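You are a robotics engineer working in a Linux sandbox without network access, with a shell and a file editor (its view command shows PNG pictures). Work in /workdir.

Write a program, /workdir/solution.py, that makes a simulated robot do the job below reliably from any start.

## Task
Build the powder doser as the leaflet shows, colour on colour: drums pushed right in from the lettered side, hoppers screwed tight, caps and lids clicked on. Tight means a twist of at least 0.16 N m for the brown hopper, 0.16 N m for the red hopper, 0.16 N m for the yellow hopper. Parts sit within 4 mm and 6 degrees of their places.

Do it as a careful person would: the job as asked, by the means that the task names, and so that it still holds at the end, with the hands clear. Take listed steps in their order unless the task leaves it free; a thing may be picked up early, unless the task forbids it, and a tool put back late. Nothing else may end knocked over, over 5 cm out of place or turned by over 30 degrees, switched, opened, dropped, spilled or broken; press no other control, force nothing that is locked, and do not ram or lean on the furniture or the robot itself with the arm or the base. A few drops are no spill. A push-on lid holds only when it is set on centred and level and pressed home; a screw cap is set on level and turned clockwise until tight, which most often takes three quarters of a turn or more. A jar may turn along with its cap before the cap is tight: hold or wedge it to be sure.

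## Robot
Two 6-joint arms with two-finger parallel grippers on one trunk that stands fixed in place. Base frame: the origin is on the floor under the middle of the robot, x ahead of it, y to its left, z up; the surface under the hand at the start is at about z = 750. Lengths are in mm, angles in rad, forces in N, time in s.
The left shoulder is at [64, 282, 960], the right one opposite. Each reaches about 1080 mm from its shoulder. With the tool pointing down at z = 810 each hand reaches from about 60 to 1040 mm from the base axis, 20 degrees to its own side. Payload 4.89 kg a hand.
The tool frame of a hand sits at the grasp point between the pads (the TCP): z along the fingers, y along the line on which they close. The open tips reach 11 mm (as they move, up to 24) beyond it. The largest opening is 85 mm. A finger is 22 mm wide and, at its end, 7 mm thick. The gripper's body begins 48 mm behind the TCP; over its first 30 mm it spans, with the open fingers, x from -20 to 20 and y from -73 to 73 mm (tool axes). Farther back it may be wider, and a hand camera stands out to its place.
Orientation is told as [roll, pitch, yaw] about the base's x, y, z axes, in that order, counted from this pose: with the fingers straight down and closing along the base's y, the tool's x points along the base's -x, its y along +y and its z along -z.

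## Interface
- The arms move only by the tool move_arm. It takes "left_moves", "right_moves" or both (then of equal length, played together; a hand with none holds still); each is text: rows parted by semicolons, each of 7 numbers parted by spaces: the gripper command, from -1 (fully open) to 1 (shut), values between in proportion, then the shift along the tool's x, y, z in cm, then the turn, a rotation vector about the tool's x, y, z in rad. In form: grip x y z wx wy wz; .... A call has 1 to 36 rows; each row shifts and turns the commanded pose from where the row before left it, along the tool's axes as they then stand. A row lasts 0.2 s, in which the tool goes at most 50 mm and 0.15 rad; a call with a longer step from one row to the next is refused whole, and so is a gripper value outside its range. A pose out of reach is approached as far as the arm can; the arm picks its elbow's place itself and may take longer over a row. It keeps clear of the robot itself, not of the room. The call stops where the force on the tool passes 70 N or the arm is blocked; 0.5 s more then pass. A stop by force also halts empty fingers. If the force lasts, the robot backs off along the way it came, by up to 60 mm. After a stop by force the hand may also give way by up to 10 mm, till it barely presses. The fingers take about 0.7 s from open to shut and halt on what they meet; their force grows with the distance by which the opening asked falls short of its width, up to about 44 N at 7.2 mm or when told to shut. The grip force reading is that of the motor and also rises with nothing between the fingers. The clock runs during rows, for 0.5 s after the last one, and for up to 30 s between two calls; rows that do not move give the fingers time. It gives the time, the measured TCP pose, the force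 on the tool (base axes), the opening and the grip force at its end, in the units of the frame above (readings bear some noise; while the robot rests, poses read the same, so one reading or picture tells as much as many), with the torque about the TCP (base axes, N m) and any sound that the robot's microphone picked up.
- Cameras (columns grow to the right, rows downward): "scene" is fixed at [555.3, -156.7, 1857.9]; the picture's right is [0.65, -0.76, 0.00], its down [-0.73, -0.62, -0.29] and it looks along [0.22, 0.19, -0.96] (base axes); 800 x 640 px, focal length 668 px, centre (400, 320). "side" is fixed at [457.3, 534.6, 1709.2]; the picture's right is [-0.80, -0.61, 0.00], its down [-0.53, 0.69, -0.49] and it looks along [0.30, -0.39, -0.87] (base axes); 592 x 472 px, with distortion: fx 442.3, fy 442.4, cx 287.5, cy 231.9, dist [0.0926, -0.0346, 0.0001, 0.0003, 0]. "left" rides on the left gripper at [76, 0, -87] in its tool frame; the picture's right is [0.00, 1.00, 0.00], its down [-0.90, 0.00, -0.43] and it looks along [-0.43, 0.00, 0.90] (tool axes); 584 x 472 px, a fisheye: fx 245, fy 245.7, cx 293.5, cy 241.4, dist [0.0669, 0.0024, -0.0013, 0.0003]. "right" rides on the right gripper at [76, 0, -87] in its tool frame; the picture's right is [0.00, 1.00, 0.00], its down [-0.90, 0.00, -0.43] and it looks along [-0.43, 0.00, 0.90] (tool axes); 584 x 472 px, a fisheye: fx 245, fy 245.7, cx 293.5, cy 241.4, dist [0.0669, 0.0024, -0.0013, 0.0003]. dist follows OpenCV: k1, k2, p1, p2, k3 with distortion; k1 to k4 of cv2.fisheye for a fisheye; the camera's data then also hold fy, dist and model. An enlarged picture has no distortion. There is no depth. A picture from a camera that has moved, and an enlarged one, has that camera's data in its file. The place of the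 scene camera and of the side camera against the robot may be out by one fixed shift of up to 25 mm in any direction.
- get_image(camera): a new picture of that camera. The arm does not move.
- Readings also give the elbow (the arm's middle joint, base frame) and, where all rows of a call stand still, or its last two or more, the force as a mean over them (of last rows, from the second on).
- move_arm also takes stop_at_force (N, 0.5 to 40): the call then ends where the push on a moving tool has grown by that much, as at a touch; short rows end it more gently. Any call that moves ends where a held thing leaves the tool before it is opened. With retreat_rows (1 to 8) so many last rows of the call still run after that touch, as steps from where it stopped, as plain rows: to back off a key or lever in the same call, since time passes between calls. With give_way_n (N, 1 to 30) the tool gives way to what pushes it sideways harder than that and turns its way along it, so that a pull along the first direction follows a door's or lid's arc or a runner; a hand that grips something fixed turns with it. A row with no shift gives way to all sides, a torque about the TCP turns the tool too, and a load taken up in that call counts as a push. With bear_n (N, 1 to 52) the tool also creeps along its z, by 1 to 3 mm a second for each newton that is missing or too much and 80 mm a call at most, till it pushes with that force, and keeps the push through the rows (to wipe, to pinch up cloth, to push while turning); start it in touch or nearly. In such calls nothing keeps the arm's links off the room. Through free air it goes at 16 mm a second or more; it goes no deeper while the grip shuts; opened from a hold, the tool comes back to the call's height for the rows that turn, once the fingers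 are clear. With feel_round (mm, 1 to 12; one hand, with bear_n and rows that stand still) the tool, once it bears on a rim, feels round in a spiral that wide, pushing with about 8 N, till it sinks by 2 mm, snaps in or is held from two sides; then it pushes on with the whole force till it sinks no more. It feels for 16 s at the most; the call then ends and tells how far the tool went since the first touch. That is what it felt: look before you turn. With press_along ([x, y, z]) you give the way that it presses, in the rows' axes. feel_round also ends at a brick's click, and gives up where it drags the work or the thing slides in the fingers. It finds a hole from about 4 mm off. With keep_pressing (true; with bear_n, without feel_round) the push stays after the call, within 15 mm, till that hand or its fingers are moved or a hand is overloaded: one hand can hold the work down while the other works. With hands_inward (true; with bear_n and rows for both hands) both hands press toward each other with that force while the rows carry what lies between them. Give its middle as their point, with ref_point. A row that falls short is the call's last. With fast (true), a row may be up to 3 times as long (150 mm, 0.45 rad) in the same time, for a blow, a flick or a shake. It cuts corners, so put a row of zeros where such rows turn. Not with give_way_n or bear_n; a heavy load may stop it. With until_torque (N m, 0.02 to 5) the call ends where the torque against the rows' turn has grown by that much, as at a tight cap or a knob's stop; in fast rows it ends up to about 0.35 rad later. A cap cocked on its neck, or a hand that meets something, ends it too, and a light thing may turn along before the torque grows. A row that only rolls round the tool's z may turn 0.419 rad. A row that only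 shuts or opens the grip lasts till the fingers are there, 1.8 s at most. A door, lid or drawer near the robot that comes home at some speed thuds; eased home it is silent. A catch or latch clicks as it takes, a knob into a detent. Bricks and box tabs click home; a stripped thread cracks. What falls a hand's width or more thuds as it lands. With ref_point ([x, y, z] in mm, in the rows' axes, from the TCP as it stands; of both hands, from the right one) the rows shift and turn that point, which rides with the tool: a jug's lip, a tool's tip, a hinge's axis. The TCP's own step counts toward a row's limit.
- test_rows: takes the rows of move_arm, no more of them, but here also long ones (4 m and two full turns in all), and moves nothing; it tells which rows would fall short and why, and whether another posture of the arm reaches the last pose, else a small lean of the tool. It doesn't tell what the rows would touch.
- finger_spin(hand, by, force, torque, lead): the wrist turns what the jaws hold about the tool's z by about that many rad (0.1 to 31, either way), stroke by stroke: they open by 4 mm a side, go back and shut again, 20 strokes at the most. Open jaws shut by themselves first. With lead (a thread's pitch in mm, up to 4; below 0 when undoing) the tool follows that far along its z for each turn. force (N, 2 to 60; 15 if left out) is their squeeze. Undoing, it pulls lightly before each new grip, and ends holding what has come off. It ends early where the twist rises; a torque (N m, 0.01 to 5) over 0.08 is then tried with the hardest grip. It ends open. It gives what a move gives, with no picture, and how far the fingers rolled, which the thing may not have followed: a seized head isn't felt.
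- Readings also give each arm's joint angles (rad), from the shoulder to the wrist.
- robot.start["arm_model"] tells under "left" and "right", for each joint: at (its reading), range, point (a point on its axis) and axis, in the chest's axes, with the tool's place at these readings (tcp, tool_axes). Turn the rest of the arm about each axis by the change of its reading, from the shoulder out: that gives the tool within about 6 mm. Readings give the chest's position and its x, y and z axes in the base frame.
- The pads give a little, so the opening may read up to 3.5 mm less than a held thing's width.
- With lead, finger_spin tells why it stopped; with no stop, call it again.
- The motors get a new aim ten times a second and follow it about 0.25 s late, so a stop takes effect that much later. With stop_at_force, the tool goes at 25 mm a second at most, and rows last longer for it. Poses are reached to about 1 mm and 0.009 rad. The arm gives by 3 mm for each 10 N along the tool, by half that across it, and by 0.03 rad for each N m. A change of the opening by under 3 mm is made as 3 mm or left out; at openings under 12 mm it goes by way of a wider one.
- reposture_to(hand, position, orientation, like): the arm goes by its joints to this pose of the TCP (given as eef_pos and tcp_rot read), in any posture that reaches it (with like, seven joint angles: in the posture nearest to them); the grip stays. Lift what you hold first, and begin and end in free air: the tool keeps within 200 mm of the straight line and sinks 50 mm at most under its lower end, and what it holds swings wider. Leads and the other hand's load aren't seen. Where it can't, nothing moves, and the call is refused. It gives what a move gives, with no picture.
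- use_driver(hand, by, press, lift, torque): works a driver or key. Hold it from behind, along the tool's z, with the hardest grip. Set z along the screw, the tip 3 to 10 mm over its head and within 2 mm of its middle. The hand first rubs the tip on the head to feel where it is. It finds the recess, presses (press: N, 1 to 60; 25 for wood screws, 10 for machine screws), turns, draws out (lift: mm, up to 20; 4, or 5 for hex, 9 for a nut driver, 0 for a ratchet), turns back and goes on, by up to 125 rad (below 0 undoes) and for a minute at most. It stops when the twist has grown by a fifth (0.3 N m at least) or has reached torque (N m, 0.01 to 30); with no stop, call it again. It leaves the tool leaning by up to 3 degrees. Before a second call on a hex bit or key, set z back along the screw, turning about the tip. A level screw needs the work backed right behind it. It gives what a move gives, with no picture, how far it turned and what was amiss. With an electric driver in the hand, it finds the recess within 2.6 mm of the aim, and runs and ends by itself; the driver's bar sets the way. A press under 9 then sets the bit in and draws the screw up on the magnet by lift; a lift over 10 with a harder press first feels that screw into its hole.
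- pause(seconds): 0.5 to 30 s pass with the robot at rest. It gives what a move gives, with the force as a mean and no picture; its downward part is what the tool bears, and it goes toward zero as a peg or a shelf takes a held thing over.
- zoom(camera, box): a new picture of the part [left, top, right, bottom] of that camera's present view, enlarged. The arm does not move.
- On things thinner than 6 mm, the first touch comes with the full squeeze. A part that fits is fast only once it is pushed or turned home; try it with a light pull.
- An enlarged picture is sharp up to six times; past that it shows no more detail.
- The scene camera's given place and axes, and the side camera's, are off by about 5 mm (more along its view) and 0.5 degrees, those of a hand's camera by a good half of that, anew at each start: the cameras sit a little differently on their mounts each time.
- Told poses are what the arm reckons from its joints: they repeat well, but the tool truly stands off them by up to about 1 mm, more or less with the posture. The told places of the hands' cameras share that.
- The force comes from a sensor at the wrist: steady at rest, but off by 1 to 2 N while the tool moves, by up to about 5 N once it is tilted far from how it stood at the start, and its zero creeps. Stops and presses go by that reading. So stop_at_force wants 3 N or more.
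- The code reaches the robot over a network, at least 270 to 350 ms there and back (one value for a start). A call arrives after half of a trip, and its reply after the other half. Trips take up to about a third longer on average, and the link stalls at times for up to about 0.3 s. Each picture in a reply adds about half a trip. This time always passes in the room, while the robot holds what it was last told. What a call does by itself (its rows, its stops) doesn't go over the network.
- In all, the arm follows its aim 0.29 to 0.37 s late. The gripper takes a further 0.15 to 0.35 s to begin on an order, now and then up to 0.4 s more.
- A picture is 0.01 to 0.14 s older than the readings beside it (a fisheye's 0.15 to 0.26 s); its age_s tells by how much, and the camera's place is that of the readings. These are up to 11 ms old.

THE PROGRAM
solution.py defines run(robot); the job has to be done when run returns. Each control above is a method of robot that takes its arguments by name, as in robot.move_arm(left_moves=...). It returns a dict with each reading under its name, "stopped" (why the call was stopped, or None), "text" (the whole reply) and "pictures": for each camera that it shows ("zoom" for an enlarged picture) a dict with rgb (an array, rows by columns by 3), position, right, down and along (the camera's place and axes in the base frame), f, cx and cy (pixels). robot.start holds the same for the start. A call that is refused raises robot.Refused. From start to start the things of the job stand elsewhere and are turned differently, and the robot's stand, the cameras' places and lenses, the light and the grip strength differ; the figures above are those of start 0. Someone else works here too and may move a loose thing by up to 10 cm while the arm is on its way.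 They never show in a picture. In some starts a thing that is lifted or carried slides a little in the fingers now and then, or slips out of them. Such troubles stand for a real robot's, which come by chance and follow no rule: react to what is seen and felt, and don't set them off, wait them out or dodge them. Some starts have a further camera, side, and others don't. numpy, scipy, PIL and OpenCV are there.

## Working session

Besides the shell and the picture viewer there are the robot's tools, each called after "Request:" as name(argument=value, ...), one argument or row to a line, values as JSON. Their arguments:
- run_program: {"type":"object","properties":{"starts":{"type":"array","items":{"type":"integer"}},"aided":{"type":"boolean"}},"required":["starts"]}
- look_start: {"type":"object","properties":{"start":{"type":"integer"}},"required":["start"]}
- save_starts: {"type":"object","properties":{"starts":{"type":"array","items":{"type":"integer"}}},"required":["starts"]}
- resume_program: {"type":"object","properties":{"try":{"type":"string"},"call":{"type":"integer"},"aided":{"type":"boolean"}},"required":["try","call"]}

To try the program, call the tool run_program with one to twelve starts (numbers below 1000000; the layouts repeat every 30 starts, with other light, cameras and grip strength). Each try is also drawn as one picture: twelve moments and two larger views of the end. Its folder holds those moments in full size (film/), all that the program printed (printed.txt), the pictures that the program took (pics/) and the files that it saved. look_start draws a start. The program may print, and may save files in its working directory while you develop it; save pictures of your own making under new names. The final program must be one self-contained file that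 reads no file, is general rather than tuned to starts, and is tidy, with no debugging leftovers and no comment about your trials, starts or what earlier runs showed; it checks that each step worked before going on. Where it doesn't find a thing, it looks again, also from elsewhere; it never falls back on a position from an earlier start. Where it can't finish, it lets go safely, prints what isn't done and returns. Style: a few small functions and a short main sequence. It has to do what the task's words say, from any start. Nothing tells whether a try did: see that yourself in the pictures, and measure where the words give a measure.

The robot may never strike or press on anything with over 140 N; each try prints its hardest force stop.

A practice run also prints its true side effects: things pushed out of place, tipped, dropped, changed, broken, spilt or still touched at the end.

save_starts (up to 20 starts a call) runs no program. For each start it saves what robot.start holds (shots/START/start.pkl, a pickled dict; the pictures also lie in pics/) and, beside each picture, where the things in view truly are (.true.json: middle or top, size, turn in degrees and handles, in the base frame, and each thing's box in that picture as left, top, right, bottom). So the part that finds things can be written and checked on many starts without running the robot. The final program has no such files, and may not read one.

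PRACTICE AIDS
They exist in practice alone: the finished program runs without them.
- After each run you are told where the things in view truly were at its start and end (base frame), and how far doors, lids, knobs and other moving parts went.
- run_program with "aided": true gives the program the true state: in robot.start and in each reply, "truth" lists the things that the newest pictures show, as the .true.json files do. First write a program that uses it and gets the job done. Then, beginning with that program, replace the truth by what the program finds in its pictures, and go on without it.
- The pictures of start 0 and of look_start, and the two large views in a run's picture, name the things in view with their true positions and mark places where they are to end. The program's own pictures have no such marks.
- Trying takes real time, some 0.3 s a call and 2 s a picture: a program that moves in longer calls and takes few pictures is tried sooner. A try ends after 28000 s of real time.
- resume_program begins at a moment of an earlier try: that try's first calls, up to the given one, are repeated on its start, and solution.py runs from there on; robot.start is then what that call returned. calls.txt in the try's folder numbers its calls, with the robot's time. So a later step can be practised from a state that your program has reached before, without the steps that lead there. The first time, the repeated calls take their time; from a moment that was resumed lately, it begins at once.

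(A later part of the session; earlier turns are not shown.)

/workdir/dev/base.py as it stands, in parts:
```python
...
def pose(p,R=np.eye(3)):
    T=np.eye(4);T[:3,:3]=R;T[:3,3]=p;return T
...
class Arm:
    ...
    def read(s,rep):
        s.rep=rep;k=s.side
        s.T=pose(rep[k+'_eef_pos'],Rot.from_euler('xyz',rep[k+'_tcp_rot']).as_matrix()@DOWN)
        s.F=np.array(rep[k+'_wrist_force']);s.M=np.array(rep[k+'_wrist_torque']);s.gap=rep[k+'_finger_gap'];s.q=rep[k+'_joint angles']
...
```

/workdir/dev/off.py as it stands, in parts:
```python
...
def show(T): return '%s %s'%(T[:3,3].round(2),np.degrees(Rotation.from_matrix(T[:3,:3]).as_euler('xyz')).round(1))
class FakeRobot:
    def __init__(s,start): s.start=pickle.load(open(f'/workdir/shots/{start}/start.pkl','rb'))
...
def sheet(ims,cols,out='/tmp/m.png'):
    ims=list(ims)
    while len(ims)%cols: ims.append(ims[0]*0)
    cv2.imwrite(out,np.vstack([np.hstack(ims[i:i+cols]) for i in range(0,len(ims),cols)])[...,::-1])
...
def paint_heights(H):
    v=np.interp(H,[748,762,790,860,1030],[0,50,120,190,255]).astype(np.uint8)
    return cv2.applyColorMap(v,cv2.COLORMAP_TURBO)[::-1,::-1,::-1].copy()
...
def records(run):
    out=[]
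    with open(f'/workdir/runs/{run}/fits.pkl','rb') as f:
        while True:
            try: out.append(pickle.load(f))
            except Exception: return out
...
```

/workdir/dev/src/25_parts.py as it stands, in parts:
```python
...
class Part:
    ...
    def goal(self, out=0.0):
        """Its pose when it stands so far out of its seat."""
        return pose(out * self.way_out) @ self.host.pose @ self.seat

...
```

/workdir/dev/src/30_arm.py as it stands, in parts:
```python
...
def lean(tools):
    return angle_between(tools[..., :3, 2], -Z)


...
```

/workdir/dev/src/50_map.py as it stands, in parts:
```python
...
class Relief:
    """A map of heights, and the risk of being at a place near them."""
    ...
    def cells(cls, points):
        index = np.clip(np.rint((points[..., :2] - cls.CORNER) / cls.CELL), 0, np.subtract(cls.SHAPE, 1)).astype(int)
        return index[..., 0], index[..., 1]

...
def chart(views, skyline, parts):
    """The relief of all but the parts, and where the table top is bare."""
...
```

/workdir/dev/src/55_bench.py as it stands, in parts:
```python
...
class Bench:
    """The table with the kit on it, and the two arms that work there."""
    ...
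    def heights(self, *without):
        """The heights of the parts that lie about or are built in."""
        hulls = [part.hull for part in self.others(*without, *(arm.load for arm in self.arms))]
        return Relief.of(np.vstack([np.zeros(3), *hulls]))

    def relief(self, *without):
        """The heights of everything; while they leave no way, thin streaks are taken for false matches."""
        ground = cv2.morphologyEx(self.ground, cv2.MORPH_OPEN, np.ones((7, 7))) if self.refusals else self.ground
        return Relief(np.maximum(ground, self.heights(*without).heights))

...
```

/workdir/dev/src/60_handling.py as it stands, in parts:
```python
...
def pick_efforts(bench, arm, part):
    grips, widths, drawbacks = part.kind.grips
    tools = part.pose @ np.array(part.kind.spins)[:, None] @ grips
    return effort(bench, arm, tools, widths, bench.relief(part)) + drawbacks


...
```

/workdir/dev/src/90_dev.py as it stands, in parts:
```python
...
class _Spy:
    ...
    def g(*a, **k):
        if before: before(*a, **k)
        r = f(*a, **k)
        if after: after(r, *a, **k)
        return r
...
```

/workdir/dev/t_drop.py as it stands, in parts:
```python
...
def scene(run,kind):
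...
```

```bash
cd /workdir; cat dev/t_drop.py; cat dev/off.py | head -90; cat dev/mock.py
```

```text
exec(open('/workdir/dev/off.py').read())
def scene(run,kind):
    s=int(run.split('start')[1]);b=Bench.__new__(Bench);r=FakeRobot(s);r.Refused=Exception;Bench.__init__(b,r)
    c=np.load(f'/workdir/runs/{run}/chart.npz');b.ground,b.bare=c['ground'],c['bare']
    P=pickle.load(open(f'/workdir/runs/{run}/parts.pkl','rb'))
    for p,(n,c,T) in zip(b.parts,P): p.pose=T
    b.plinth.pose=shift(min(810-b.plinth.pose[0,3],0))@b.plinth.pose
    mine=[p for p in b.parts if p.kind is kind][-1]
    for p in b.parts[1:]:
        if p is mine: break
        p.pose=p.goal();p.built=p.done=True
    return b,mine
def drops(b,part,n,rng):
    H=b.relief(part);out=[];k=part.kind;x0,y0=b.plinth.middle[:2]
    while len(out)<n:
        T=turn(Z,rng.uniform(0,7))@k.grounded(k.rests[rng.integers(len(k.rests))]@k.twins[rng.integers(len(k.twins))])
        xy=np.array([x0+rng.normal(-40,90),y0+rng.normal(0,220)]);z=H.heights[Relief.cells(xy)]
        if z>767 or abs(xy[1])>560 or xy[0]<x0-300: continue
        hull=apply(T,k.solid.hull);T0=shift(*xy,z)
        if H.depth(apply(T0,hull),0)>1: continue
        a=rng.uniform(0,7);d=np.array([np.cos(a),np.sin(a),0])
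        for _ in range(int(rng.uniform(0,60))):
            if H.depth(apply(T0,hull)+2*d,0)>1: break
            T0=pose(2*d)@T0
        T0[2,3]=max(H.heights[Relief.cells(T0[:3,3])],750);T0[2,3]+=max(H.depth(apply(T0,hull),0),0)
        out.append(T0@T)
    return out
if __name__=='__main__':
  for kind in [KINDS[a] for a in sys.argv[1:]]:
    rng=np.random.default_rng(1);res=[];t=time.time()
    for run in ('034_start10','034_start16','034_start7'):
        b,part=scene(run,kind)
        for T in drops(b,part,25,rng):
            part.pose=T;c=min(pick_efforts(b,a,part).min() for a in b.arms)
            res.append((c,*(part.middle-b.plinth.pose[:3,3]),T[2,2]))
    res=np.array(res);print(kind.name,len(kind.grips[0]),'grips; >5 %.2f >12 %.2f >25 %.2f'%tuple((res[:,0]>x).mean() for x in (5,12,25)),'%.0fs'%(time.time()-t))
    print('   ',' '.join('%.0f@(%.0f,%.0f,%.0f|%.1f)'%tuple(r) for r in res[res[:,0]>12]),flush=True)
import glob,json,os,sys,time,pickle
_t=time.time()
for f in sorted(glob.glob('/workdir/dev/src/[1-8]*.py')): exec(compile(open(f).read(),f,'exec'))
cv2.setNumThreads(1)
np.set_printoptions(suppress=True,linewidth=170,precision=2)
def loadpic(path):
    j=json.load(open(path.replace('.png','.json')));j['rgb']=cv2.imread(path)[...,::-1].copy();return j
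def show(T): return '%s %s'%(T[:3,3].round(2),np.degrees(Rotation.from_matrix(T[:3,:3]).as_euler('xyz')).round(1))
class FakeRobot:
    def __init__(s,start): s.start=pickle.load(open(f'/workdir/shots/{start}/start.pkl','rb'))
def truths(start):
    out={}
    for f in glob.glob(f'/workdir/shots/{start}/pics/*.true.json'):
        for t in json.load(open(f))['things']: out[t['name'],tuple(t['centre'])]=t
    return list(out.values())
def survey_data(start,run='023'):
    r=FakeRobot(start);arms=[Arm(r,n) for n in ('left','right')]
    fs=sorted(glob.glob(f'/workdir/runs/{run}_start{start}/pics/*zoom.png'));assert len(fs)==42
    views=[View(loadpic(f),arms[i//21].camera,85) for i,f in enumerate(fs)]
    return arms,views[:16]+views[21:37],[views[16:21],views[37:42]]
def overlay(items,views,out='/tmp/m.png',cols=3,size=584,around=None,pad=50):
    ims=[]
    for v in views:
        im=np.clip(v.image/(v.white*v.camera.cast)*200,0,255).astype(np.uint8);im[v.free==0]//=2
        A=np.array([[size/im.shape[1],0,0],[0,size/im.shape[1],0]])
        if around is not None:
            c=v.project(around);k=size/2/(pad*v.f/(apply(inv(v.pose),around)[2]));A=np.array([[k,0,size/2-k*c[0]],[0,k,size/2-k*c[1]]])
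        im=cv2.warpAffine(im,A,(size,size),flags=cv2.INTER_CUBIC)
        for M,T in items:
            p,t=M.seen_edges(apply(inv(T),v.eye))
            for u in v.project(apply(T,p))@A[:,:2].T+A[:,2]:
                if np.abs(u).max()<5000: cv2.circle(im,tuple(np.rint(u*8).astype(int)),6,(0,255,0),-1,cv2.LINE_AA,3)
        ims.append(im)
    if out is None: return ims
    sheet(ims,cols,out)
def sheet(ims,cols,out='/tmp/m.png'):
    ims=list(ims)
    while len(ims)%cols: ims.append(ims[0]*0)
    cv2.imwrite(out,np.vstack([np.hstack(ims[i:i+cols]) for i in range(0,len(ims),cols)])[...,::-1])
STARTS=[0,1,2,4,8,9,12,13,14,19]
def set_cast(arms,sv):
    for a in arms:
        c=np.vstack([v.image[::8,::8].reshape(-1,3)/v.white for v in sv if v.camera is a.camera]);c=c[c.min(1)>.6]
        a.camera.cast=np.median(c/c.max(1,keepdims=True),0)
def ready(s):
    arms,sv,cal=survey_data(s);fx=pickle.load(open('/workdir/dev/fixes.pkl','rb'))
    for a in arms: a.camera.fix=fx[s,a.name]
    set_cast(arms,sv);return arms,sv,cal
KN={'plinth':PLINTH,'bridge':BRIDGE,'upright':POST,'cup':CUP,'housing':HOUSING,'drum':DRUM,'cap':CAP,'hopper':HOPPER}
def kind_of(t): return [k for n,k in KN.items() if n in t['name']][0]
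def true_pose(t):
    k=kind_of(t);yaw=np.radians(t['yaw']+90);return pose(t['centre'])@turn(Z,yaw)@pose(-k.solid.middle)
def paint_heights(H):
    v=np.interp(H,[748,762,790,860,1030],[0,50,120,190,255]).astype(np.uint8)
    return cv2.applyColorMap(v,cv2.COLORMAP_TURBO)[::-1,::-1,::-1].copy()
KINDS={k.name:k for k in (PLINTH,BRIDGE,POST,CUP,CAP,HOUSING,DRUM,HOPPER,LID)}
def found_parts(s):
    parts=[]
    for n,c,cnt,f in pickle.load(open(f'/workdir/dev/found/found{s}.pkl','rb')):
        for r,T in f[:cnt]: p=Part(KINDS[n],c);p.pose=T;parts.append(p)
    return parts
def records(run):
    out=[]
    with open(f'/workdir/runs/{run}/fits.pkl','rb') as f:
        while True:
            try: out.append(pickle.load(f))
            except Exception: return out
def zooms(run): return sorted(glob.glob(f'/workdir/runs/{run}/pics/*zoom.png'),key=lambda p:int(os.path.basename(p).split('_')[0]))
def rec_views(run,rec):
    fs=zooms(run);vs=[]
    for i,fix,cast,told,gap,scr in rec[4]:
        c=Camera(told);c.fix,c.cast=fix,cast
        v=View(loadpic(fs[i]),c,gap);v.screens=[(KINDS[n].solid,U) for n,U in scr];v.index=i;vs.append(v)
    return vs
def rec_of(run,pic,tag=None,kind=None):
    return [r for r in records(run) if r[4] and r[4][-1][0]==pic-1 and tag in (None,r[0]) and kind in (None,r[1])][0]
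def run_survey(run):
    cams={}
    fs=zooms(run)
    for r in records(run):
        for i,fix,cast,told,gap,scr in r[4]:
            c=Camera(told);c.fix,c.cast=fix,cast;cams.setdefault(tuple(fix.ravel().round(5)),(c,[]))[1].append(json.load(open(fs[i].replace('.png','.json')))['position'][1])
    cams=[c for c,y in sorted(cams.values(),key=lambda p:-np.mean(p[1]))]
    return [View(loadpic(f),cams[min(i//16,len(cams)-1)],85) for i,f in enumerate(fs[:32])]
def load_parts(run):
    out=[]
    for n,c,T in pickle.load(open(f'/workdir/runs/{run}/parts.pkl','rb')):
        if T is not None: p=Part(KINDS[n],c);p.pose=T;out.append(p)
    return out
exec(open('/workdir/dev/off.py').read())
import traceback
class Refused(Exception): pass
class Mock:
    Refused=Refused
    def __init__(s,start):
        s.start=FakeRobot(start).start;s.state={k:v for k,v in s.start.items() if k!='pictures'};s.calls=s.rows=s.pics=0;s.stop={'left':0,'right':0}
    def reply(s,**k): s.calls+=1;return {**s.state,'stopped':None,'text':'',**k}
    def move_arm(s,left_moves=None,right_moves=None,**o):
        n='left' if left_moves else 'right';T=pose(s.state[n+'_eef_pos'],Rotation.from_euler('xyz',s.state[n+'_tcp_rot']).as_matrix()@DOWN)
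        for row in (left_moves or right_moves).split(';'):
            v=np.array(row.split(),float);assert norm(v[1:4])<=5 and norm(v[4:])<=.15,v;s.rows+=1
            T=T@pose(v[1:4]*10,Rotation.from_rotvec(v[4:]).as_matrix())
            if not np.isfinite(Posture(1 if n=='left' else -1,T).strain): print('   !unreachable row',n,show(T))
        s.state[n+'_eef_pos']=T[:3,3];s.state[n+'_tcp_rot']=Rotation.from_matrix(T[:3,:3]@DOWN.T).as_euler('xyz')
        g=(1-v[0])*42.5
        if g>1: s.stop[n]=0
        s.state[n+'_finger_gap']=max(g,s.stop[n])
        return s.reply(text="heard: snap" if 'bear_n' in o else '')
    def finger_spin(s,**k): return s.reply(stopped='torque asked')
class Dummy:
    def __init__(s,arm): s.eye=(arm.pose@arm.camera.mount)[:3,3]
    def behind(s,x): return s
def _pic(arm,points,margin=12): arm.robot.pics+=1;return Dummy(arm)
Arm.picture=_pic
def refit(*a): return True
def weigh_up(*a): pass
def examine(bench,part):
    arm,views=bench.arm_near(part.middle),[]
    for _ in range(2): views.append(look(bench,arm,part.middle,part.solid.radius,views))
    if part.kind is LID and abs(part.pose[2,2]-np.cos(1.25))<.05: LOG.append('!tips');return .6,shift(*part.middle[:2],TABLE)@LID.stances[0]
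    return .6,part.pose
_clasp=clasp
def clasp(arm,part,width): arm.robot.stop[arm.name]=width;_clasp(arm,part,width)
_pinch=pinch
def pinch(bench,arm,part): _pinch(bench,arm,part);part.fast=True;part.sink()
def _feel(arm,goal,force,step=1.5):
    f=sys._getframe(1).f_code.co_name
    if f=='set_down' and step==4: arm.move(goal,step=step);return False
    if f=='set_down': goal=shift(z=12)@goal
    if f=='poke': goal=shift(x=-4)@goal
    if f=='join' and arm.load.kind is not DRUM: goal=shift(z=3)@goal
    if f=='press': goal=shift(z=7)@goal
    arm.move(goal,step=step);return f in('set_down','press','join')
Arm.feel=_feel
_easiest=Bench.easiest
LOG=[]
def easiest(b,cost):
    f=sys._getframe(1).f_code.co_name
    if f!='look' or np.min(cost)>4.5: LOG.append('%s %.1f'%(f,np.min(cost)))
    return _easiest(b,cost)
Bench.easiest=easiest
_pick=pick
def pick(bench,part,*c):
    arm=_pick(bench,part,*c);LOG.append('[%s w%.0f l%.2f]'%(arm.name[0],arm.width,lean(arm.pose)));return arm
_go=Arm.go
def go(arm,*goals,**o):
    if sys._getframe(1).f_code.co_name=='travel':
        l=sys._getframe(1).f_locals;r=[arm.pose,*goals];way=np.vstack([arm.between(a,b,np.linspace(0,1,30)) for a,b in zip(r,r[1:])])
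        d=l['relief'].depth(apply(way,l['points']),4).max();k=links_depth(arm.posture(way),l['relief']).max()
        if d>-5 or k>0:
            P=apply(way,l['points']).reshape(-1,3);q=P[(l['relief'].grown(4)[Relief.cells(P)]-P[:,2]).argmax()]
            LOG.append('!route(%s %.0f %.0f at %s via %s)'%(sys._getframe(2).f_code.co_name,d,k,q.round(),[T[:3,3].round().tolist() for T in r]))
    _go(arm,*goals,**o)
Arm.go=go
_outlook=outlook
def outlook(b,a,T):
    r=_outlook(b,a,T);d=(r-T)[:3,3];OUT.setdefault(a.load.kind.name,[]).append('%d/%d'%(round(d[0]),round(d[2])));return r
OUT={}
_drag=drag
def drag(b,p,d): LOG.append('DRAG %s %.0f'%(p,d));_drag(b,p,d)
_attempt=attempt
def attempt(bench,step,*a):
    if a and a[0].pose is not None and not a[0].built: LOG.append('up=%s'%a[0].pose[2,:3].round(1))
    r=_attempt(bench,step,*a)
    if a and a[0].kind is DRUM and any('join' in x for x in LOG): LOG.append('roll=%.0f'%np.degrees(np.arctan2(a[0].pose[2,1],a[0].pose[2,2])))
    t=' '.join(LOG)
    if t and (VERBOSE or '!' in t or 'DRAG' in t or 'look' in t or bench.troubles or max([0]+[float(x) for x in t.split() if x.replace('.','').isdigit()])>2.5): print('  ',a[0] if a else '',r,t)
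    LOG.clear();return r
def survey(bench):
    found=found_parts(START);bench.ground,bench.bare=pickle.load(open(f'/workdir/dev/found/chart{START}.pkl','rb'))
    for key in {(p.kind,p.paint) for p in bench.parts}:
        A=sorted([p for p in bench.parts if (p.kind,p.paint)==key],key=lambda p:p.station);B=sorted([p for p in found if (p.kind,p.paint)==key],key=lambda p:p.pose[1,3])
        for a,b in zip(A,B): a.pose=b.pose;a.rating=.5
    if 'flip' in sys.argv:
        for p,k in zip(bench.parts[-3:],(1,2,2)): p.pose=shift(*p.middle[:2],p.hull[:,2].min())@LID.grounded(LID.rests[k])
    if 'rand' in sys.argv:
        rng=np.random.default_rng(START+int(os.environ.get('SEED',0)))
        for p in bench.parts:
            if p.kind in (HOUSING,DRUM,CAP,LID,HOPPER,CUP):
                k=p.kind;rest=k.rests[0] if k is DRUM else k.rests[rng.integers(len(k.rests))]
                p.pose=shift(*p.middle[:2],max(bench.ground[Relief.cells(p.middle)].clip(750,760),750))@turn(Z,rng.uniform(0,7))@k.grounded(rest@k.twins[rng.integers(len(k.twins))])
    bench.origin=bench.plinth.middle
    for arm in bench.arms: arm.move(arm.rest)
    return True
VERBOSE='v' in sys.argv
for START in [int(a) for a in sys.argv[1:] if a.isdigit()]:
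    r=Mock(START);t=time.time();print('START',START);run(r);print('  ',{k:' '.join(v) for k,v in OUT.items()});OUT.clear();print('  calls',r.calls,'rows',r.rows,'pics',r.pics,'cpu %.0f'%(time.time()-t))
```

View /workdir/runs/043_start73/film.png

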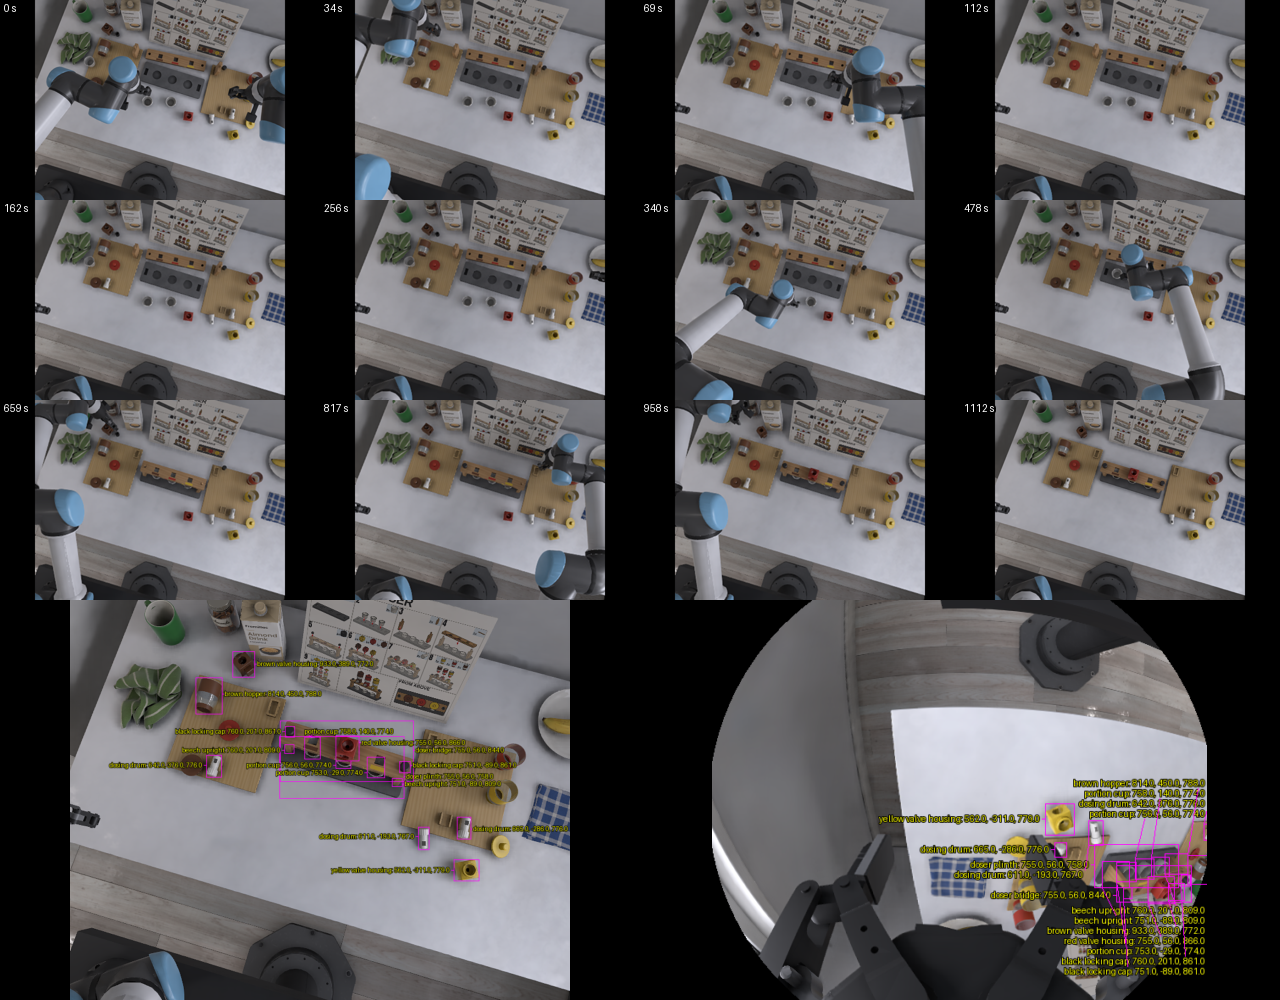

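View /workdir/runs/043_start68/film.png

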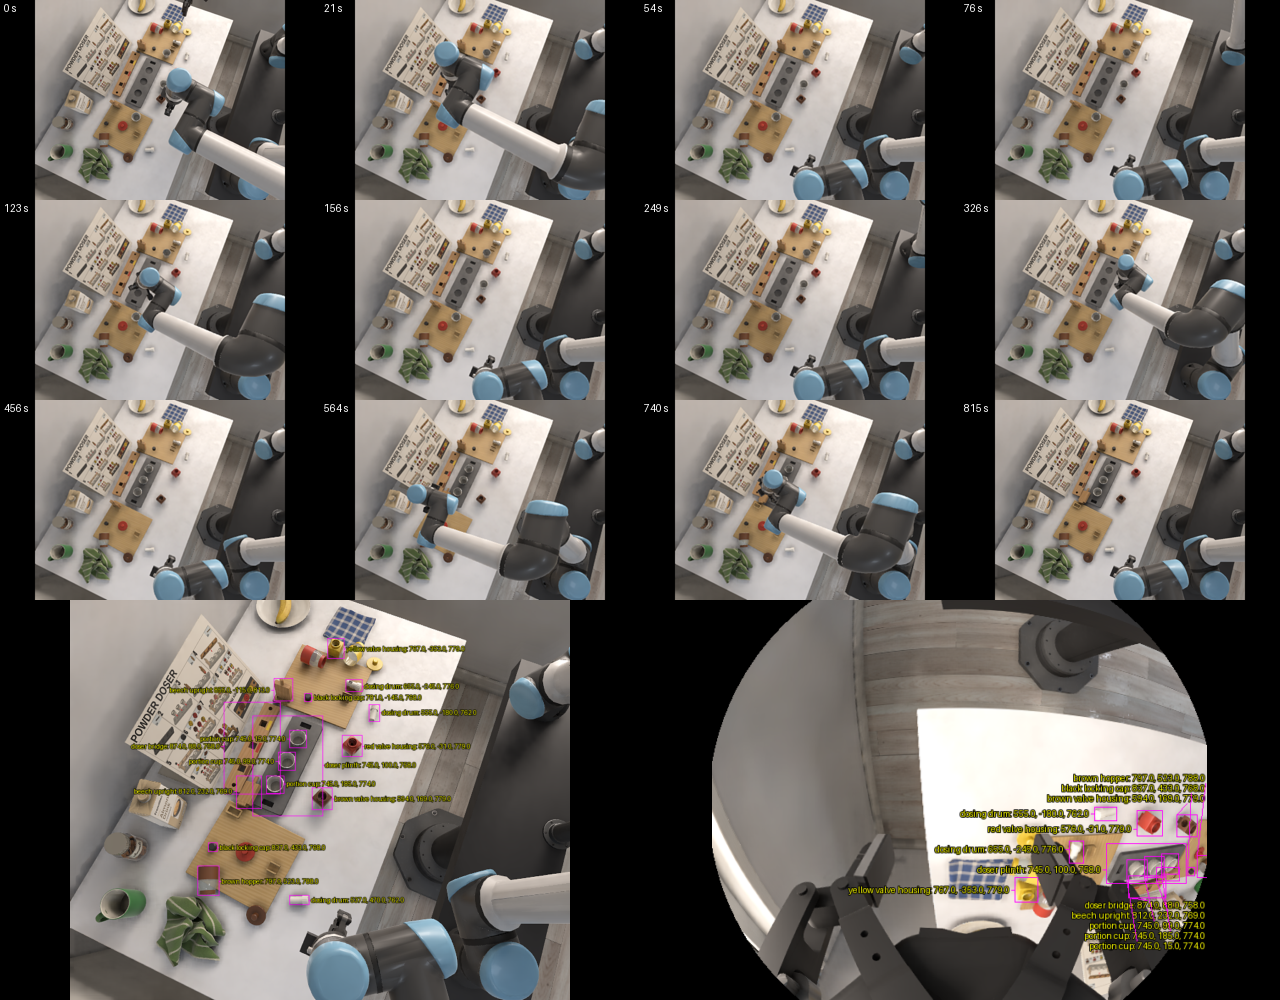

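```bash
cd /workdir; export OMP_NUM_THREADS=1; cat > dev/scene.py <<'EOF'
exec(open('/workdir/dev/off.py').read())
def scene_at(run,upto=None):
    """Bench as it stood at the last logged fit (or at picture `upto`)."""
    b=Bench.__new__(Bench);r=FakeRobot(0);r.Refused=Exception;Bench.__init__(b,r)
    c=np.load(f'/workdir/runs/{run}/chart.npz');b.ground,b.bare=c['ground'].copy(),c['bare']
    for p,(n,c,T) in zip(b.parts,pickle.load(open(f'/workdir/runs/{run}/parts.pkl','rb'))): p.pose=T
    return b
def last_pose(run,kind,paint=None,upto=10**9,tag='examine'):
    return [r[3] for r in records(run) if r[0]==tag and r[1]==kind and paint in (None,r[2]) and r[4][-1][0]<upto][-1]
def built_upto(b,part):
    for p in b.parts[1:]:
        if p is part: break
        p.pose=p.goal();p.built=p.done=True
def crop(b,part,half=150,k=3):
    H=b.relief(part).heights.copy();G=paint_heights(H)[::-1,::-1].copy()
    i,j=Relief.cells(part.hull);G[i,j]=255
    i,j=Relief.cells(part.middle);h=half//2
    return cv2.resize(G[i-h:i+h,j-h:j+h][::-1,::-1],None,fx=k,fy=k,interpolation=cv2.INTER_NEAREST)
EOF
cat > /tmp/a1.py <<'EOF'
exec(open('/workdir/dev/scene.py').read())
ims=[]
for run,idx,kind,paint,upto in (('043_start73',10,'housing','brown',999),('043_start68',4,'upright',None,999),('043_start53',7,'cap',None,127)):
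    b=scene_at(run);p=b.parts[idx];built_upto(b,p);p.pose=last_pose(run,kind,paint,upto);print(run,p,show(p.pose),p.middle)
    c=np.array([pick_efforts(b,a,p) for a in b.arms]);g,w,d=p.kind.grips
    for f in np.argsort(c,None)[:5]:
        s,sp,i=np.unravel_index(f,c.shape);T=p.pose@p.kind.spins[sp]@g[i];print('  %.1f'%c[s,sp,i],s,'w',w[i],'d',d[i],'lean %.2f'%lean(T),T[:3,3].round(),T[:3,1].round(2),T[:3,2].round(2))
    ims.append(crop(b,p))
sheet(ims,3)
EOF
python /tmp/a1.py
```

```text
043_start73 brown housing [925.39 376.68 771.82] [ 174.4   88.4 -131.5] [934.19 388.82 771.4 ]
  201.7 0 w 43.6 d 0.3 lean 0.50 [930. 383. 789.] [-0.81  0.59  0.  ] [ 0.28  0.39 -0.88]
  201.9 0 w 43.6 d 0.3 lean 0.50 [930. 383. 789.] [ 0.81 -0.59 -0.  ] [ 0.28  0.39 -0.88]
  203.6 0 w 43.6 d 0.3 lean 0.76 [927. 379. 786.] [-0.81  0.59  0.  ] [ 0.4   0.56 -0.73]
  203.8 0 w 43.6 d 0.3 lean 0.76 [927. 379. 786.] [ 0.81 -0.59 -0.  ] [ 0.4   0.56 -0.73]
  207.0 0 w 43.6 d 0.3 lean 0.23 [933. 387. 790.] [-0.81  0.59  0.  ] [ 0.13  0.19 -0.97]
043_start68 upright [812.43 275.15 767.92] [89.7 25.2 -0.8] [811.92 232.16 768.12]
  29.4 0 w 54 d 3.3 lean 0.88 [819. 269. 783.] [-0.9   0.01  0.43] [-0.31 -0.71 -0.64]
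  29.4 0 w 54 d 3.3 lean 0.88 [819. 269. 783.] [-0.9   0.01  0.43] [-0.31 -0.71 -0.64]
  29.5 0 w 54 d 3.3 lean 0.88 [819. 269. 783.] [ 0.9  -0.01 -0.43] [-0.31 -0.71 -0.64]
  29.5 0 w 54 d 3.3 lean 0.88 [819. 269. 783.] [ 0.9  -0.01 -0.43] [-0.31 -0.71 -0.64]
  29.8 0 w 54 d 3.3 lean 0.51 [822. 259. 788.] [-0.9   0.01  0.43] [-0.41 -0.26 -0.87]
043_start53 cap [928.   248.75 752.8 ] [-0.1  0.1 -0. ] [928.02 248.76 761.3 ]
  23.5 0 w 22.6 d 0.8999999999999999 lean 0.26 [928. 256. 787.] [-1.  0.  0.] [-0.   -0.26 -0.97]
  23.5 0 w 22.6 d 0.8999999999999999 lean 0.26 [928. 256. 787.] [-1.  0.  0.] [-0.   -0.26 -0.97]
  24.0 0 w 22.6 d 0.8999999999999999 lean 0.26 [926. 255. 787.] [ 0.97  0.26 -0.  ] [ 0.06 -0.25 -0.97]
  24.0 0 w 22.6 d 0.8999999999999999 lean 0.26 [926. 255. 787.] [ 0.97  0.26 -0.  ] [ 0.06 -0.25 -0.97]
  25.3 0 w 22.6 d 0.3 lean 0.26 [928. 254. 782.] [-1.  0.  0.] [-0.   -0.26 -0.97]
```

View /tmp/m.png

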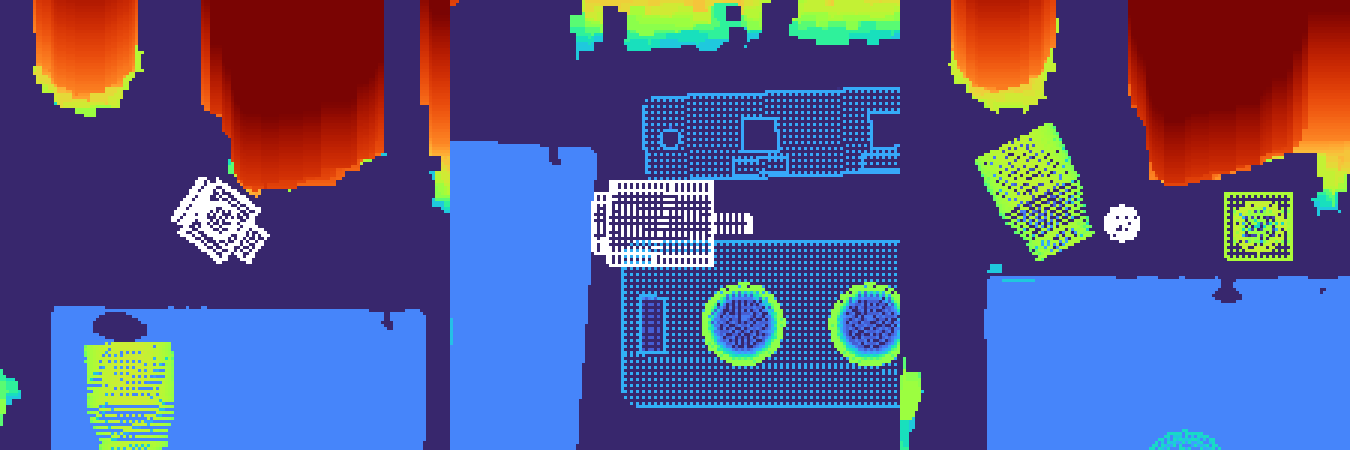

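```bash
cd /workdir; for s in 51 57 58 61 62 69 70; do echo "=== $s $(tail -1 runs/043_start$s/log.txt)"; grep -n "MISHAP\|BUG\|the force on\|passed\|thud\|DOUBT\|blocked\|cost [a-z_]* \([5-9]\.\|[0-9][0-9]\)\|unsettled" runs/043_start$s/log.txt | cut -c1-200; done; for s in 20 21 22 23 24 25 26 27 28 29; do echo "=== $s"; grep -n "MISHAP\|BUG\|the force on\|passed\|blocked\|cost plan \([5-9]\.\|[0-9][0-9]\)" runs/042_start$s/log.txt | cut -c1-150 | head -12; done
```

```text
=== 51   2654 c1106 p339 END wall 4902 cpu 256 mem 357
277:  1159 c547 p189      move_arm {} stopped in row 8 (left hand): the held thing left the tool; the commanded pose is now the measured one heard: thud
278:  1159 c547 p189 MISHAP the drum slipped out of the fingers
283:  1236 c572 p200   cost plan 5.9
286:  1248 c577 p201 MISHAP the fingers met something on their way to the drum
289:  1276 c587 p205   cost plan 5.9
292:  1289 c592 p206 MISHAP the fingers met something on their way to the drum
295:  1317 c602 p210   cost plan 8.0
333:  1534 c689 p231   cost plan 8.6
410:  1902 c829 p264   cost plan 6.4
418:  1926 c839 p266 MISHAP the brown hopper slipped out of the fingers
=== 57   2628 c1072 p312 END wall 5480 cpu 231 mem 356
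282:  1220 c560 p191   cost plan 5.9
320:  1399 c641 p210   cost plan 8.4
=== 58   2387 c984 p304 END wall 4361 cpu 237 mem 358
226:   963 c450 p166   cost plan 5.0
369:  1660 c721 p231 MISHAP the brown hopper is not where it was
=== 61   2200 c922 p285 END wall 4049 cpu 200 mem 357
=== 62   2728 c1127 p334 END wall 4985 cpu 230 mem 357
256:  1092 c505 p180   cost plan 8.6
342:  1529 c685 p222   cost plan 7.8
352:  1585 c709 p228   cost plan 7.6
429:  1976 c852 p261   cost plan 6.6
=== 69   2314 c988 p303 END wall 4426 cpu 212 mem 357
167:   753 c372 p140   cost plan 6.0
169:   766 c377 p141      move_arm {} stopped in row 2 (right hand): the force on the tool passed its limit at 70 N (the readings are from after the stop); the commanded pose is now the measured one 
170:   766 c377 p141 MISHAP the fingers missed the cap and shut to 0 mm
173:   775 c383 p143   cost plan 5.3
=== 70   2780 c1188 p384 END wall 5170 cpu 296 mem 356
123:   635 c304 p118   cost plan 23.8
131:   653 c313 p120 MISHAP the bridge slipped out of the fingers
145:   695 c329 p126   cost plan 280.3
146:   695 c329 p126 MISHAP there is no safe way to get at it
288:  1185 c547 p198      move_arm {} stopped in row 8 (right hand): the held thing left the tool; the commanded pose is now the measured one heard: thud
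289:  1186 c548 p198 MISHAP the yellow housing slipped out of the fingers
431:  2059 c913 p311   cost plan 6.1
=== 20
=== 21
28:   376 c185 p88   cost plan 47.4
29:   376 c185 p88 MISHAP there is no safe way to get at it
36:   458 c211 p100   cost plan 38.0
37:   458 c211 p100 MISHAP there is no safe way to get at it
44:   543 c237 p112   cost plan 44.8
48:   557 c243 p113 MISHAP the fingers met something on their way to the cup
55:   630 c269 p125   cost plan 23.1
58:   644 c274 p126 MISHAP the fingers met something on their way to the cup
67:   728 c302 p139 MISHAP the cup is not where it was
77:   931 c403 p187   cost plan 52.8
78:   931 c403 p187 MISHAP there is no safe way to get at it
86:  1017 c430 p199   cost plan 68.6
=== 22
164:   779 c375 p145   cost plan 5.4
264:  1130 c519 p188   cost plan 9.3
389:  1773 c763 p245   cost plan 5.8
=== 23
134:   686 c322 p126   cost plan 21.9
343:  1679 c757 p256   cost plan 26.4
344:  1679 c757 p256 MISHAP there is no safe way to get at it
347:  1692 c763 p258   cost plan 27.3
348:  1692 c763 p258 MISHAP there is no safe way to get at it
351:  1706 c769 p260   cost plan 26.8
354:  1720 c774 p261 MISHAP the fingers met something on their way to the red hopper
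357:  1732 c780 p263   cost plan 28.4
360:  1742 c785 p264 MISHAP the fingers met something on their way to the red hopper
363:  1755 c791 p266   cost plan 31.1
366:  1765 c796 p267 MISHAP the fingers met something on their way to the red hopper
369:  1777 c802 p269   cost plan 30.7
=== 24
163:   754 c362 p137   cost plan 10.5
173:   794 c380 p141   cost plan 7.8
327:  1427 c647 p209 MISHAP the drum slipped out of the fingers
330:  1432 c650 p209 MISHAP freeing something slipped in the right hand
400:  1792 c781 p241   cost plan 6.5
=== 25
211:   943 c441 p164   cost plan 73.2
212:   943 c441 p164 MISHAP there is no safe way to get at it
215:   960 c447 p166   cost plan 8.4
374:  1734 c740 p240   cost plan 6.1
=== 26
445:  1990 c835 p261 MISHAP the brown lid is not where it was
=== 27
238:  1014 c461 p166 MISHAP the yellow housing slipped out of the fingers
243:  1069 c481 p175   cost plan 5.0
293:  1262 c572 p195 MISHAP no grip on the yellow housing suits its seat
346:  1460 c668 p217 MISHAP no grip on the yellow housing suits its seat
385:  1609 c740 p233 MISHAP the yellow housing was sliding out of the fingers
438:  1808 c838 p255 MISHAP no grip on the yellow housing suits its seat
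485:  1989 c925 p274 MISHAP the yellow housing slipped out of the fingers
538:  2191 c1023 p296 MISHAP no grip on the yellow housing suits its seat
556:  2257 c1055 p304 MISHAP the yellow housing has shifted in the fingers
=== 28
119:   626 c300 p119 MISHAP the fingers met something on their way to the bridge
254:  1053 c487 p179   cost plan 5.0
318:  1321 c603 p207 MISHAP something slipped in the left hand
334:  1369 c625 p213 MISHAP the cap is not where it was
358:  1649 c741 p266 MISHAP the bridge is not to be seen
377:  1900 c850 p318 MISHAP the bridge is not to be seen
396:  2150 c959 p370 MISHAP the bridge is not to be seen
415:  2404 c1068 p422 MISHAP the bridge is not to be seen
434:  2660 c1177 p474 MISHAP the bridge is not to be seen
454:  2917 c1286 p526 MISHAP the bridge is not to be seen
=== 29
```

```bash
cd /workdir; export OMP_NUM_THREADS=1; (python dev/t_drop.py housing upright cap cup > /tmp/d1.txt 2>&1 &); python dev/t_drop.py drum hopper lid > /tmp/d2.txt 2>&1; sleep 5; cat /tmp/d1.txt /tmp/d2.txt
```

```text
housing 192 grips; >5 0.01 >12 0.01 >25 0.00 1s
    19@(89,63,22|0.0)
upright 308 grips; >5 0.07 >12 0.07 >25 0.04 2s
    20@(-39,-18,43|0.0) 28@(5,-351,39|0.0) 75@(-13,200,19|0.0) 31@(18,-248,38|0.0) 23@(-88,-25,9|0.0)
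cap 336 grips; >5 0.09 >12 0.03 >25 0.01 8s
    16@(-17,177,9|1.0) 28@(-84,-321,19|1.0)
cup 132 grips; >5 0.01 >12 0.00 >25 0.00 6s
    
drum 2928 grips; >5 0.00 >12 0.00 >25 0.00 5s
    
hopper 222 grips; >5 0.00 >12 0.00 >25 0.00 6s
    
lid 114 grips; >5 0.04 >12 0.03 >25 0.01 4s
    101@(71,76,14|-1.0) 16@(166,-84,15|-0.8)
```

```bash
cd /workdir; sed -n '163,176p' runs/043_start69/log.txt | cut -c1-200; echo; sed -n '112,160p' runs/043_start70/log.txt | cut -c1-200; echo; sed -n '277,302p' runs/043_start51/log.txt | cut -c1-200; echo; sed -n '132,140p' runs/042_start23/log.txt | cut -c1-200; sed -n '208,220p' runs/042_start25/log.txt | cut -c1-200
```

```text
   738 c367 p138   examine cap r0.77 n2 [744.3 193.4 851.2] [ -0.1  -0.4 -60.4] moved 1.3 
   738 c367 p138   seat cap out/aside/angle [0.23 0.62 0.4 ] fast True
   738 c367 p138 STEP advance cap -145.0 wall 1277 cpu 154
   753 c372 p140   examine cap r0.81 n2 [ 898.7 -259.8  760.6] [89.8  0.  81.8] moved 1.9 
   753 c372 p140   cost plan 6.0
   758 c374 p141   refit cap True r0.84 n135 moved [-0.2 -0.2  0. ] 0.1 
   766 c377 p141      move_arm {} stopped in row 2 (right hand): the force on the tool passed its limit at 70 N (the readings are from after the stop); the commanded pose is now the measured one 
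   766 c377 p141 MISHAP the fingers missed the cap and shut to 0 mm
   766 c377 p141 STEP advance cap -145.0 wall 1302 cpu 155
   775 c383 p143   examine cap r0.85 n2 [ 899.8 -259.   760.8] [90.6 16.1 82.5] moved 28.0 
   775 c383 p143   cost plan 5.3
   780 c385 p144   refit cap True r0.84 n131 moved [0.2 0.1 0. ] 0.1 
   788 c389 p144   clasp right cap gap 22.0/22.6 lean 0.02 [ 908.3 -260.   779.2] F [-0.1  0.5  0.9]
   792 c391 p144   lifted [ 0.  0. 43.]

   592 c290 p114   in hand upright r0.71  slid [ 0.6  0.1 -0.3] [ 0.  -0.4  0. ] 
   592 c290 p114   refit plinth True r0.74 n679 moved [ 0.2  0.1 -0.6] 0.0 
   597 c293 p114   feel join True short [-0.1 -0.4 10.4] F [0.9 0.9 0.5] lean 0.02 [7.43 0.37 0.28]
   616 c294 p114      move_arm {'bear_n': 10, 'feel_round': 3, 'press_along': [0.016343500130666593, 0.0010701496974404713, 0.9998658633952366]} None the right tool went since the first touch: [-2.8, 
   616 c294 p114   wriggle [-0.38  2.75  0.68]
   620 c296 p114 STEP advance upright -145.0 wall 1244 cpu 167
   626 c300 p116   refit plinth True r0.70 n386 moved [-2.5 -0.1  0.2] 0.1 
   626 c300 p116   examine upright r0.69 n2 [ 703.5 -199.4  765.2] [-0.2  0.2  5.6] moved 1.8 
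   626 c300 p116   seat upright out/aside/angle [0.76 0.62 0.58] fast True
   626 c300 p116 STEP advance bridge 0 wall 1250 cpu 167
   635 c304 p118   examine bridge r0.74 n2 [824.7 -50.4 749. ] [ 0.  -0.2  0.1] moved 0.3 
   635 c304 p118   cost plan 23.8
   638 c306 p119   refit bridge True r0.85 n615 moved [ 0.1 -0.5  0. ] 0.0 
   645 c309 p119   clasp right bridge gap 56.0/56.0 lean 0.00 [824.3 -51.1 774.9] F [0.  0.7 1.6]
   650 c311 p119   lifted [-19.  -0.  41.]
   650 c312 p120   in hand bridge r0.77  slid [-0.4  0.1 -0.8] [ 0.  -0.1  0.2] 
   650 c312 p120   cost join 0.1
   650 c312 p120   outlook [-75.   0.   0.] lean 0.00
   653 c313 p120      move_arm {} stopped in row 6 (right hand): the held thing left the tool; the commanded pose is now the measured one 
   653 c313 p120 MISHAP the bridge slipped out of the fingers
   653 c313 p120 STEP advance cup 0.0 wall 1278 cpu 169
   669 c319 p122   refit plinth True r0.65 n180 moved [2.2 0.  0.1] 0.1 
   669 c319 p122   examine cup r0.65 n2 [691.9 -53.6 755.1] [ 0.9 -0.2  5.1] moved 2.5 
   669 c319 p122   seat cup out/aside/angle [0.6  2.05 0.87] fast True
   669 c319 p122 STEP advance cup 85.0 wall 1290 cpu 169
   684 c324 p124   refit plinth True r0.69 n183 moved [2.8 0.1 0.1] 0.0 
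   684 c324 p124   examine cup r0.71 n2 [688.   29.7 755.5] [  0.7  -0.  -84.8] moved 1.1 
   684 c324 p124   seat cup out/aside/angle [0.84 1.31 0.62] fast True
   684 c324 p124 STEP advance cup -85.0 wall 1301 cpu 169
   693 c327 p125   cost look 4.5
   695 c329 p126   refit plinth True r-1.00 n10 moved [0. 0. 0.] 0.0 
   695 c329 p126   examine cup r0.72 n2 [ 700.3 -138.6  753.9] [ 0.3 -0.5 50.2] moved 2.5 
   695 c329 p126   seat cup out/aside/angle [-0.62  3.67  0.53] fast True
   695 c329 p126   cost plan 280.3
   695 c329 p126 MISHAP there is no safe way to get at it
   695 c329 p126 STEP advance cup 0.0 wall 1310 cpu 170
   710 c335 p128   refit plinth True r0.72 n148 moved [-2.9  0.5 -0.1] 0.1 
   710 c335 p128   examine cup r0.74 n2 [692.3 -53.8 754.6] [ 0.2 -0.5  5.1] moved 1.3 
   710 c335 p128   seat cup out/aside/angle [0.07 1.41 0.52] fast True
   710 c335 p128 STEP advance cup 85.0 wall 1320 cpu 170
   724 c340 p130   refit plinth True r0.74 n144 moved [ 1.6 -0.5  0.1] 0.1 
   724 c340 p130   examine cup r0.78 n2 [687.9  29.7 755.2] [  0.5   0.  -84.8] moved 0.3 
   724 c340 p130   seat cup out/aside/angle [0.56 0.34 0.45] fast True
   724 c340 p130 STEP advance cup -85.0 wall 1332 cpu 170
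   740 c345 p132   refit plinth True r0.73 n186 moved [-1.8 -0.4 -0.2] 0.0 
   740 c345 p132   examine cup r0.69 n2 [ 700.2 -138.6  754.5] [-0.3 -0.5 50.2] moved 1.1 
   740 c345 p132   seat cup out/aside/angle [0.1  1.18 0.61] fast True
   740 c345 p132 STEP advance upright 145.0 wall 1345 cpu 171
   752 c350 p134   refit plinth True r0.68 n471 moved [ 0.7 -0.4  0.4] 0.1 

  1159 c547 p189      move_arm {} stopped in row 8 (left hand): the held thing left the tool; the commanded pose is now the measured one heard: thud
  1159 c547 p189 MISHAP the drum slipped out of the fingers
  1159 c547 p189 STEP advance drum 85.0 wall 1806 cpu 178
  1179 c555 p192   examine drum r0.27 n3 [827.6  24.4 984.9] [-31.6  -7.7  -1.7] moved 56.5 
  1205 c564 p196   sight drum white 0.46@[812  99 771] 0.38@[949  79 768] 0.33@[946  38 772] 0.30@[942 -36 758]
  1236 c572 p200   examine drum r0.76 n4 [813.1  89.  770.3] [-140.2   -0.2   99.6] moved 38.3 
  1236 c572 p200   cost plan 5.9
  1242 c574 p201   refit drum True r0.79 n199 moved [-0.2  0.2  0. ] 0.1 
  1248 c577 p201   feel reach_for True short [1.4 0.1 3.9] F [-0.9 -0.9  1.4] lean 0.17 
  1248 c577 p201 MISHAP the fingers met something on their way to the drum
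  1248 c577 p201 STEP advance drum 85.0 wall 1881 cpu 191
  1276 c587 p205   examine drum r0.75 n4 [813.   89.1 770.5] [-140.7   -0.2   99.4] moved 0.9 
  1276 c587 p205   cost plan 5.9
  1283 c589 p206   refit drum True r0.80 n174 moved [ 0.5 -0.3 -0. ] 0.2 
  1289 c592 p206   feel reach_for True short [1.6 0.7 3.9] F [-0.8 -0.5  1.8] lean 0.16 
  1289 c592 p206 MISHAP the fingers met something on their way to the drum
  1289 c592 p206 STEP advance drum 85.0 wall 1912 cpu 194
  1317 c602 p210   examine drum r0.75 n4 [813.1  88.9 770.4] [-122.8   -0.2   99.6] moved 31.1 
  1317 c602 p210   cost plan 8.0
  1322 c604 p211   refit drum True r0.80 n205 moved [-0.2  0.3  0. ] 0.1 
  1329 c607 p211   clasp left drum gap 19.5/20.0 lean 0.26 [808.4 110.4 791.5] F [-0.7 -0.2  1.8]
  1334 c609 p211   lifted [-0. 20. 42.]
  1334 c610 p212   in hand drum r0.62  slid [-0.2  0.2  0.8] [ 0.  -0.2  0. ] 
  1334 c610 p212   set down drum 12
  1334 c610 p212   cost set_down 0.2
  1341 c612 p212   feel set_down False short [ 0.7 -0.8 -0.5] F [-0.9 -0.1  1.2] lean 0.35 

   669 c317 p124 STEP advance cap 145.0 wall 1238 cpu 164
   686 c322 p126   examine cap r0.82 n2 [928.2 249.8 749.2] [-0.5 -0.1  8.7] moved 0.7 
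   686 c322 p126   cost plan 21.9
   692 c324 p127   refit cap True r0.76 n93 moved [-0.2 -0.3  0. ] 0.0 
   699 c327 p127   clasp left cap gap 22.4/22.6 lean 0.27 [928.2 256.9 782.9] F [ 0.5 -0.7  1. ]
   704 c329 p127   lifted [-20.  -0.  42.]
   704 c330 p128   in hand cap r0.66  slid [ 0.6 -0.5 -0. ] [-0.  0. -0.] 
   704 c330 p128   cost join 0.5
   704 c330 p128   outlook [0. 0. 0.] lean 0.27
   934 c437 p162   seat red housing out/aside/angle [-1.13  0.54  0.42] fast True
   934 c437 p162 STEP advance brown housing 85.0 wall 1540 cpu 190
   943 c441 p164   examine brown housing r0.64 n2 [927.6 323.4 763. ] [   0.1    0.1 -123.6] moved 31.7 
   943 c441 p164   cost plan 73.2
   943 c441 p164 MISHAP there is no safe way to get at it
   943 c441 p164 STEP advance brown housing 85.0 wall 1552 cpu 194
   960 c447 p166   examine brown housing r0.68 n2 [927.1 323.6 763.1] [  -0.3   -0.4 -123.9] moved 1.1 
   960 c447 p166   cost plan 8.4
   972 c450 p167   refit brown housing True r0.73 n301 moved [ 1.  -0.7 -0.1] 0.2 
   980 c453 p167   clasp left brown housing gap 44.0/43.6 lean 1.04 [913.9 332.7 790.7] F [ 0.8  0.3 -0.6]
   985 c455 p167   lifted [-20.   0.  41.]
   985 c456 p168   in hand brown housing r0.69  slid [-0.7  1.   1.4] [0.1 0.5 0.1] 
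   985 c456 p168   set down brown housing 3
```

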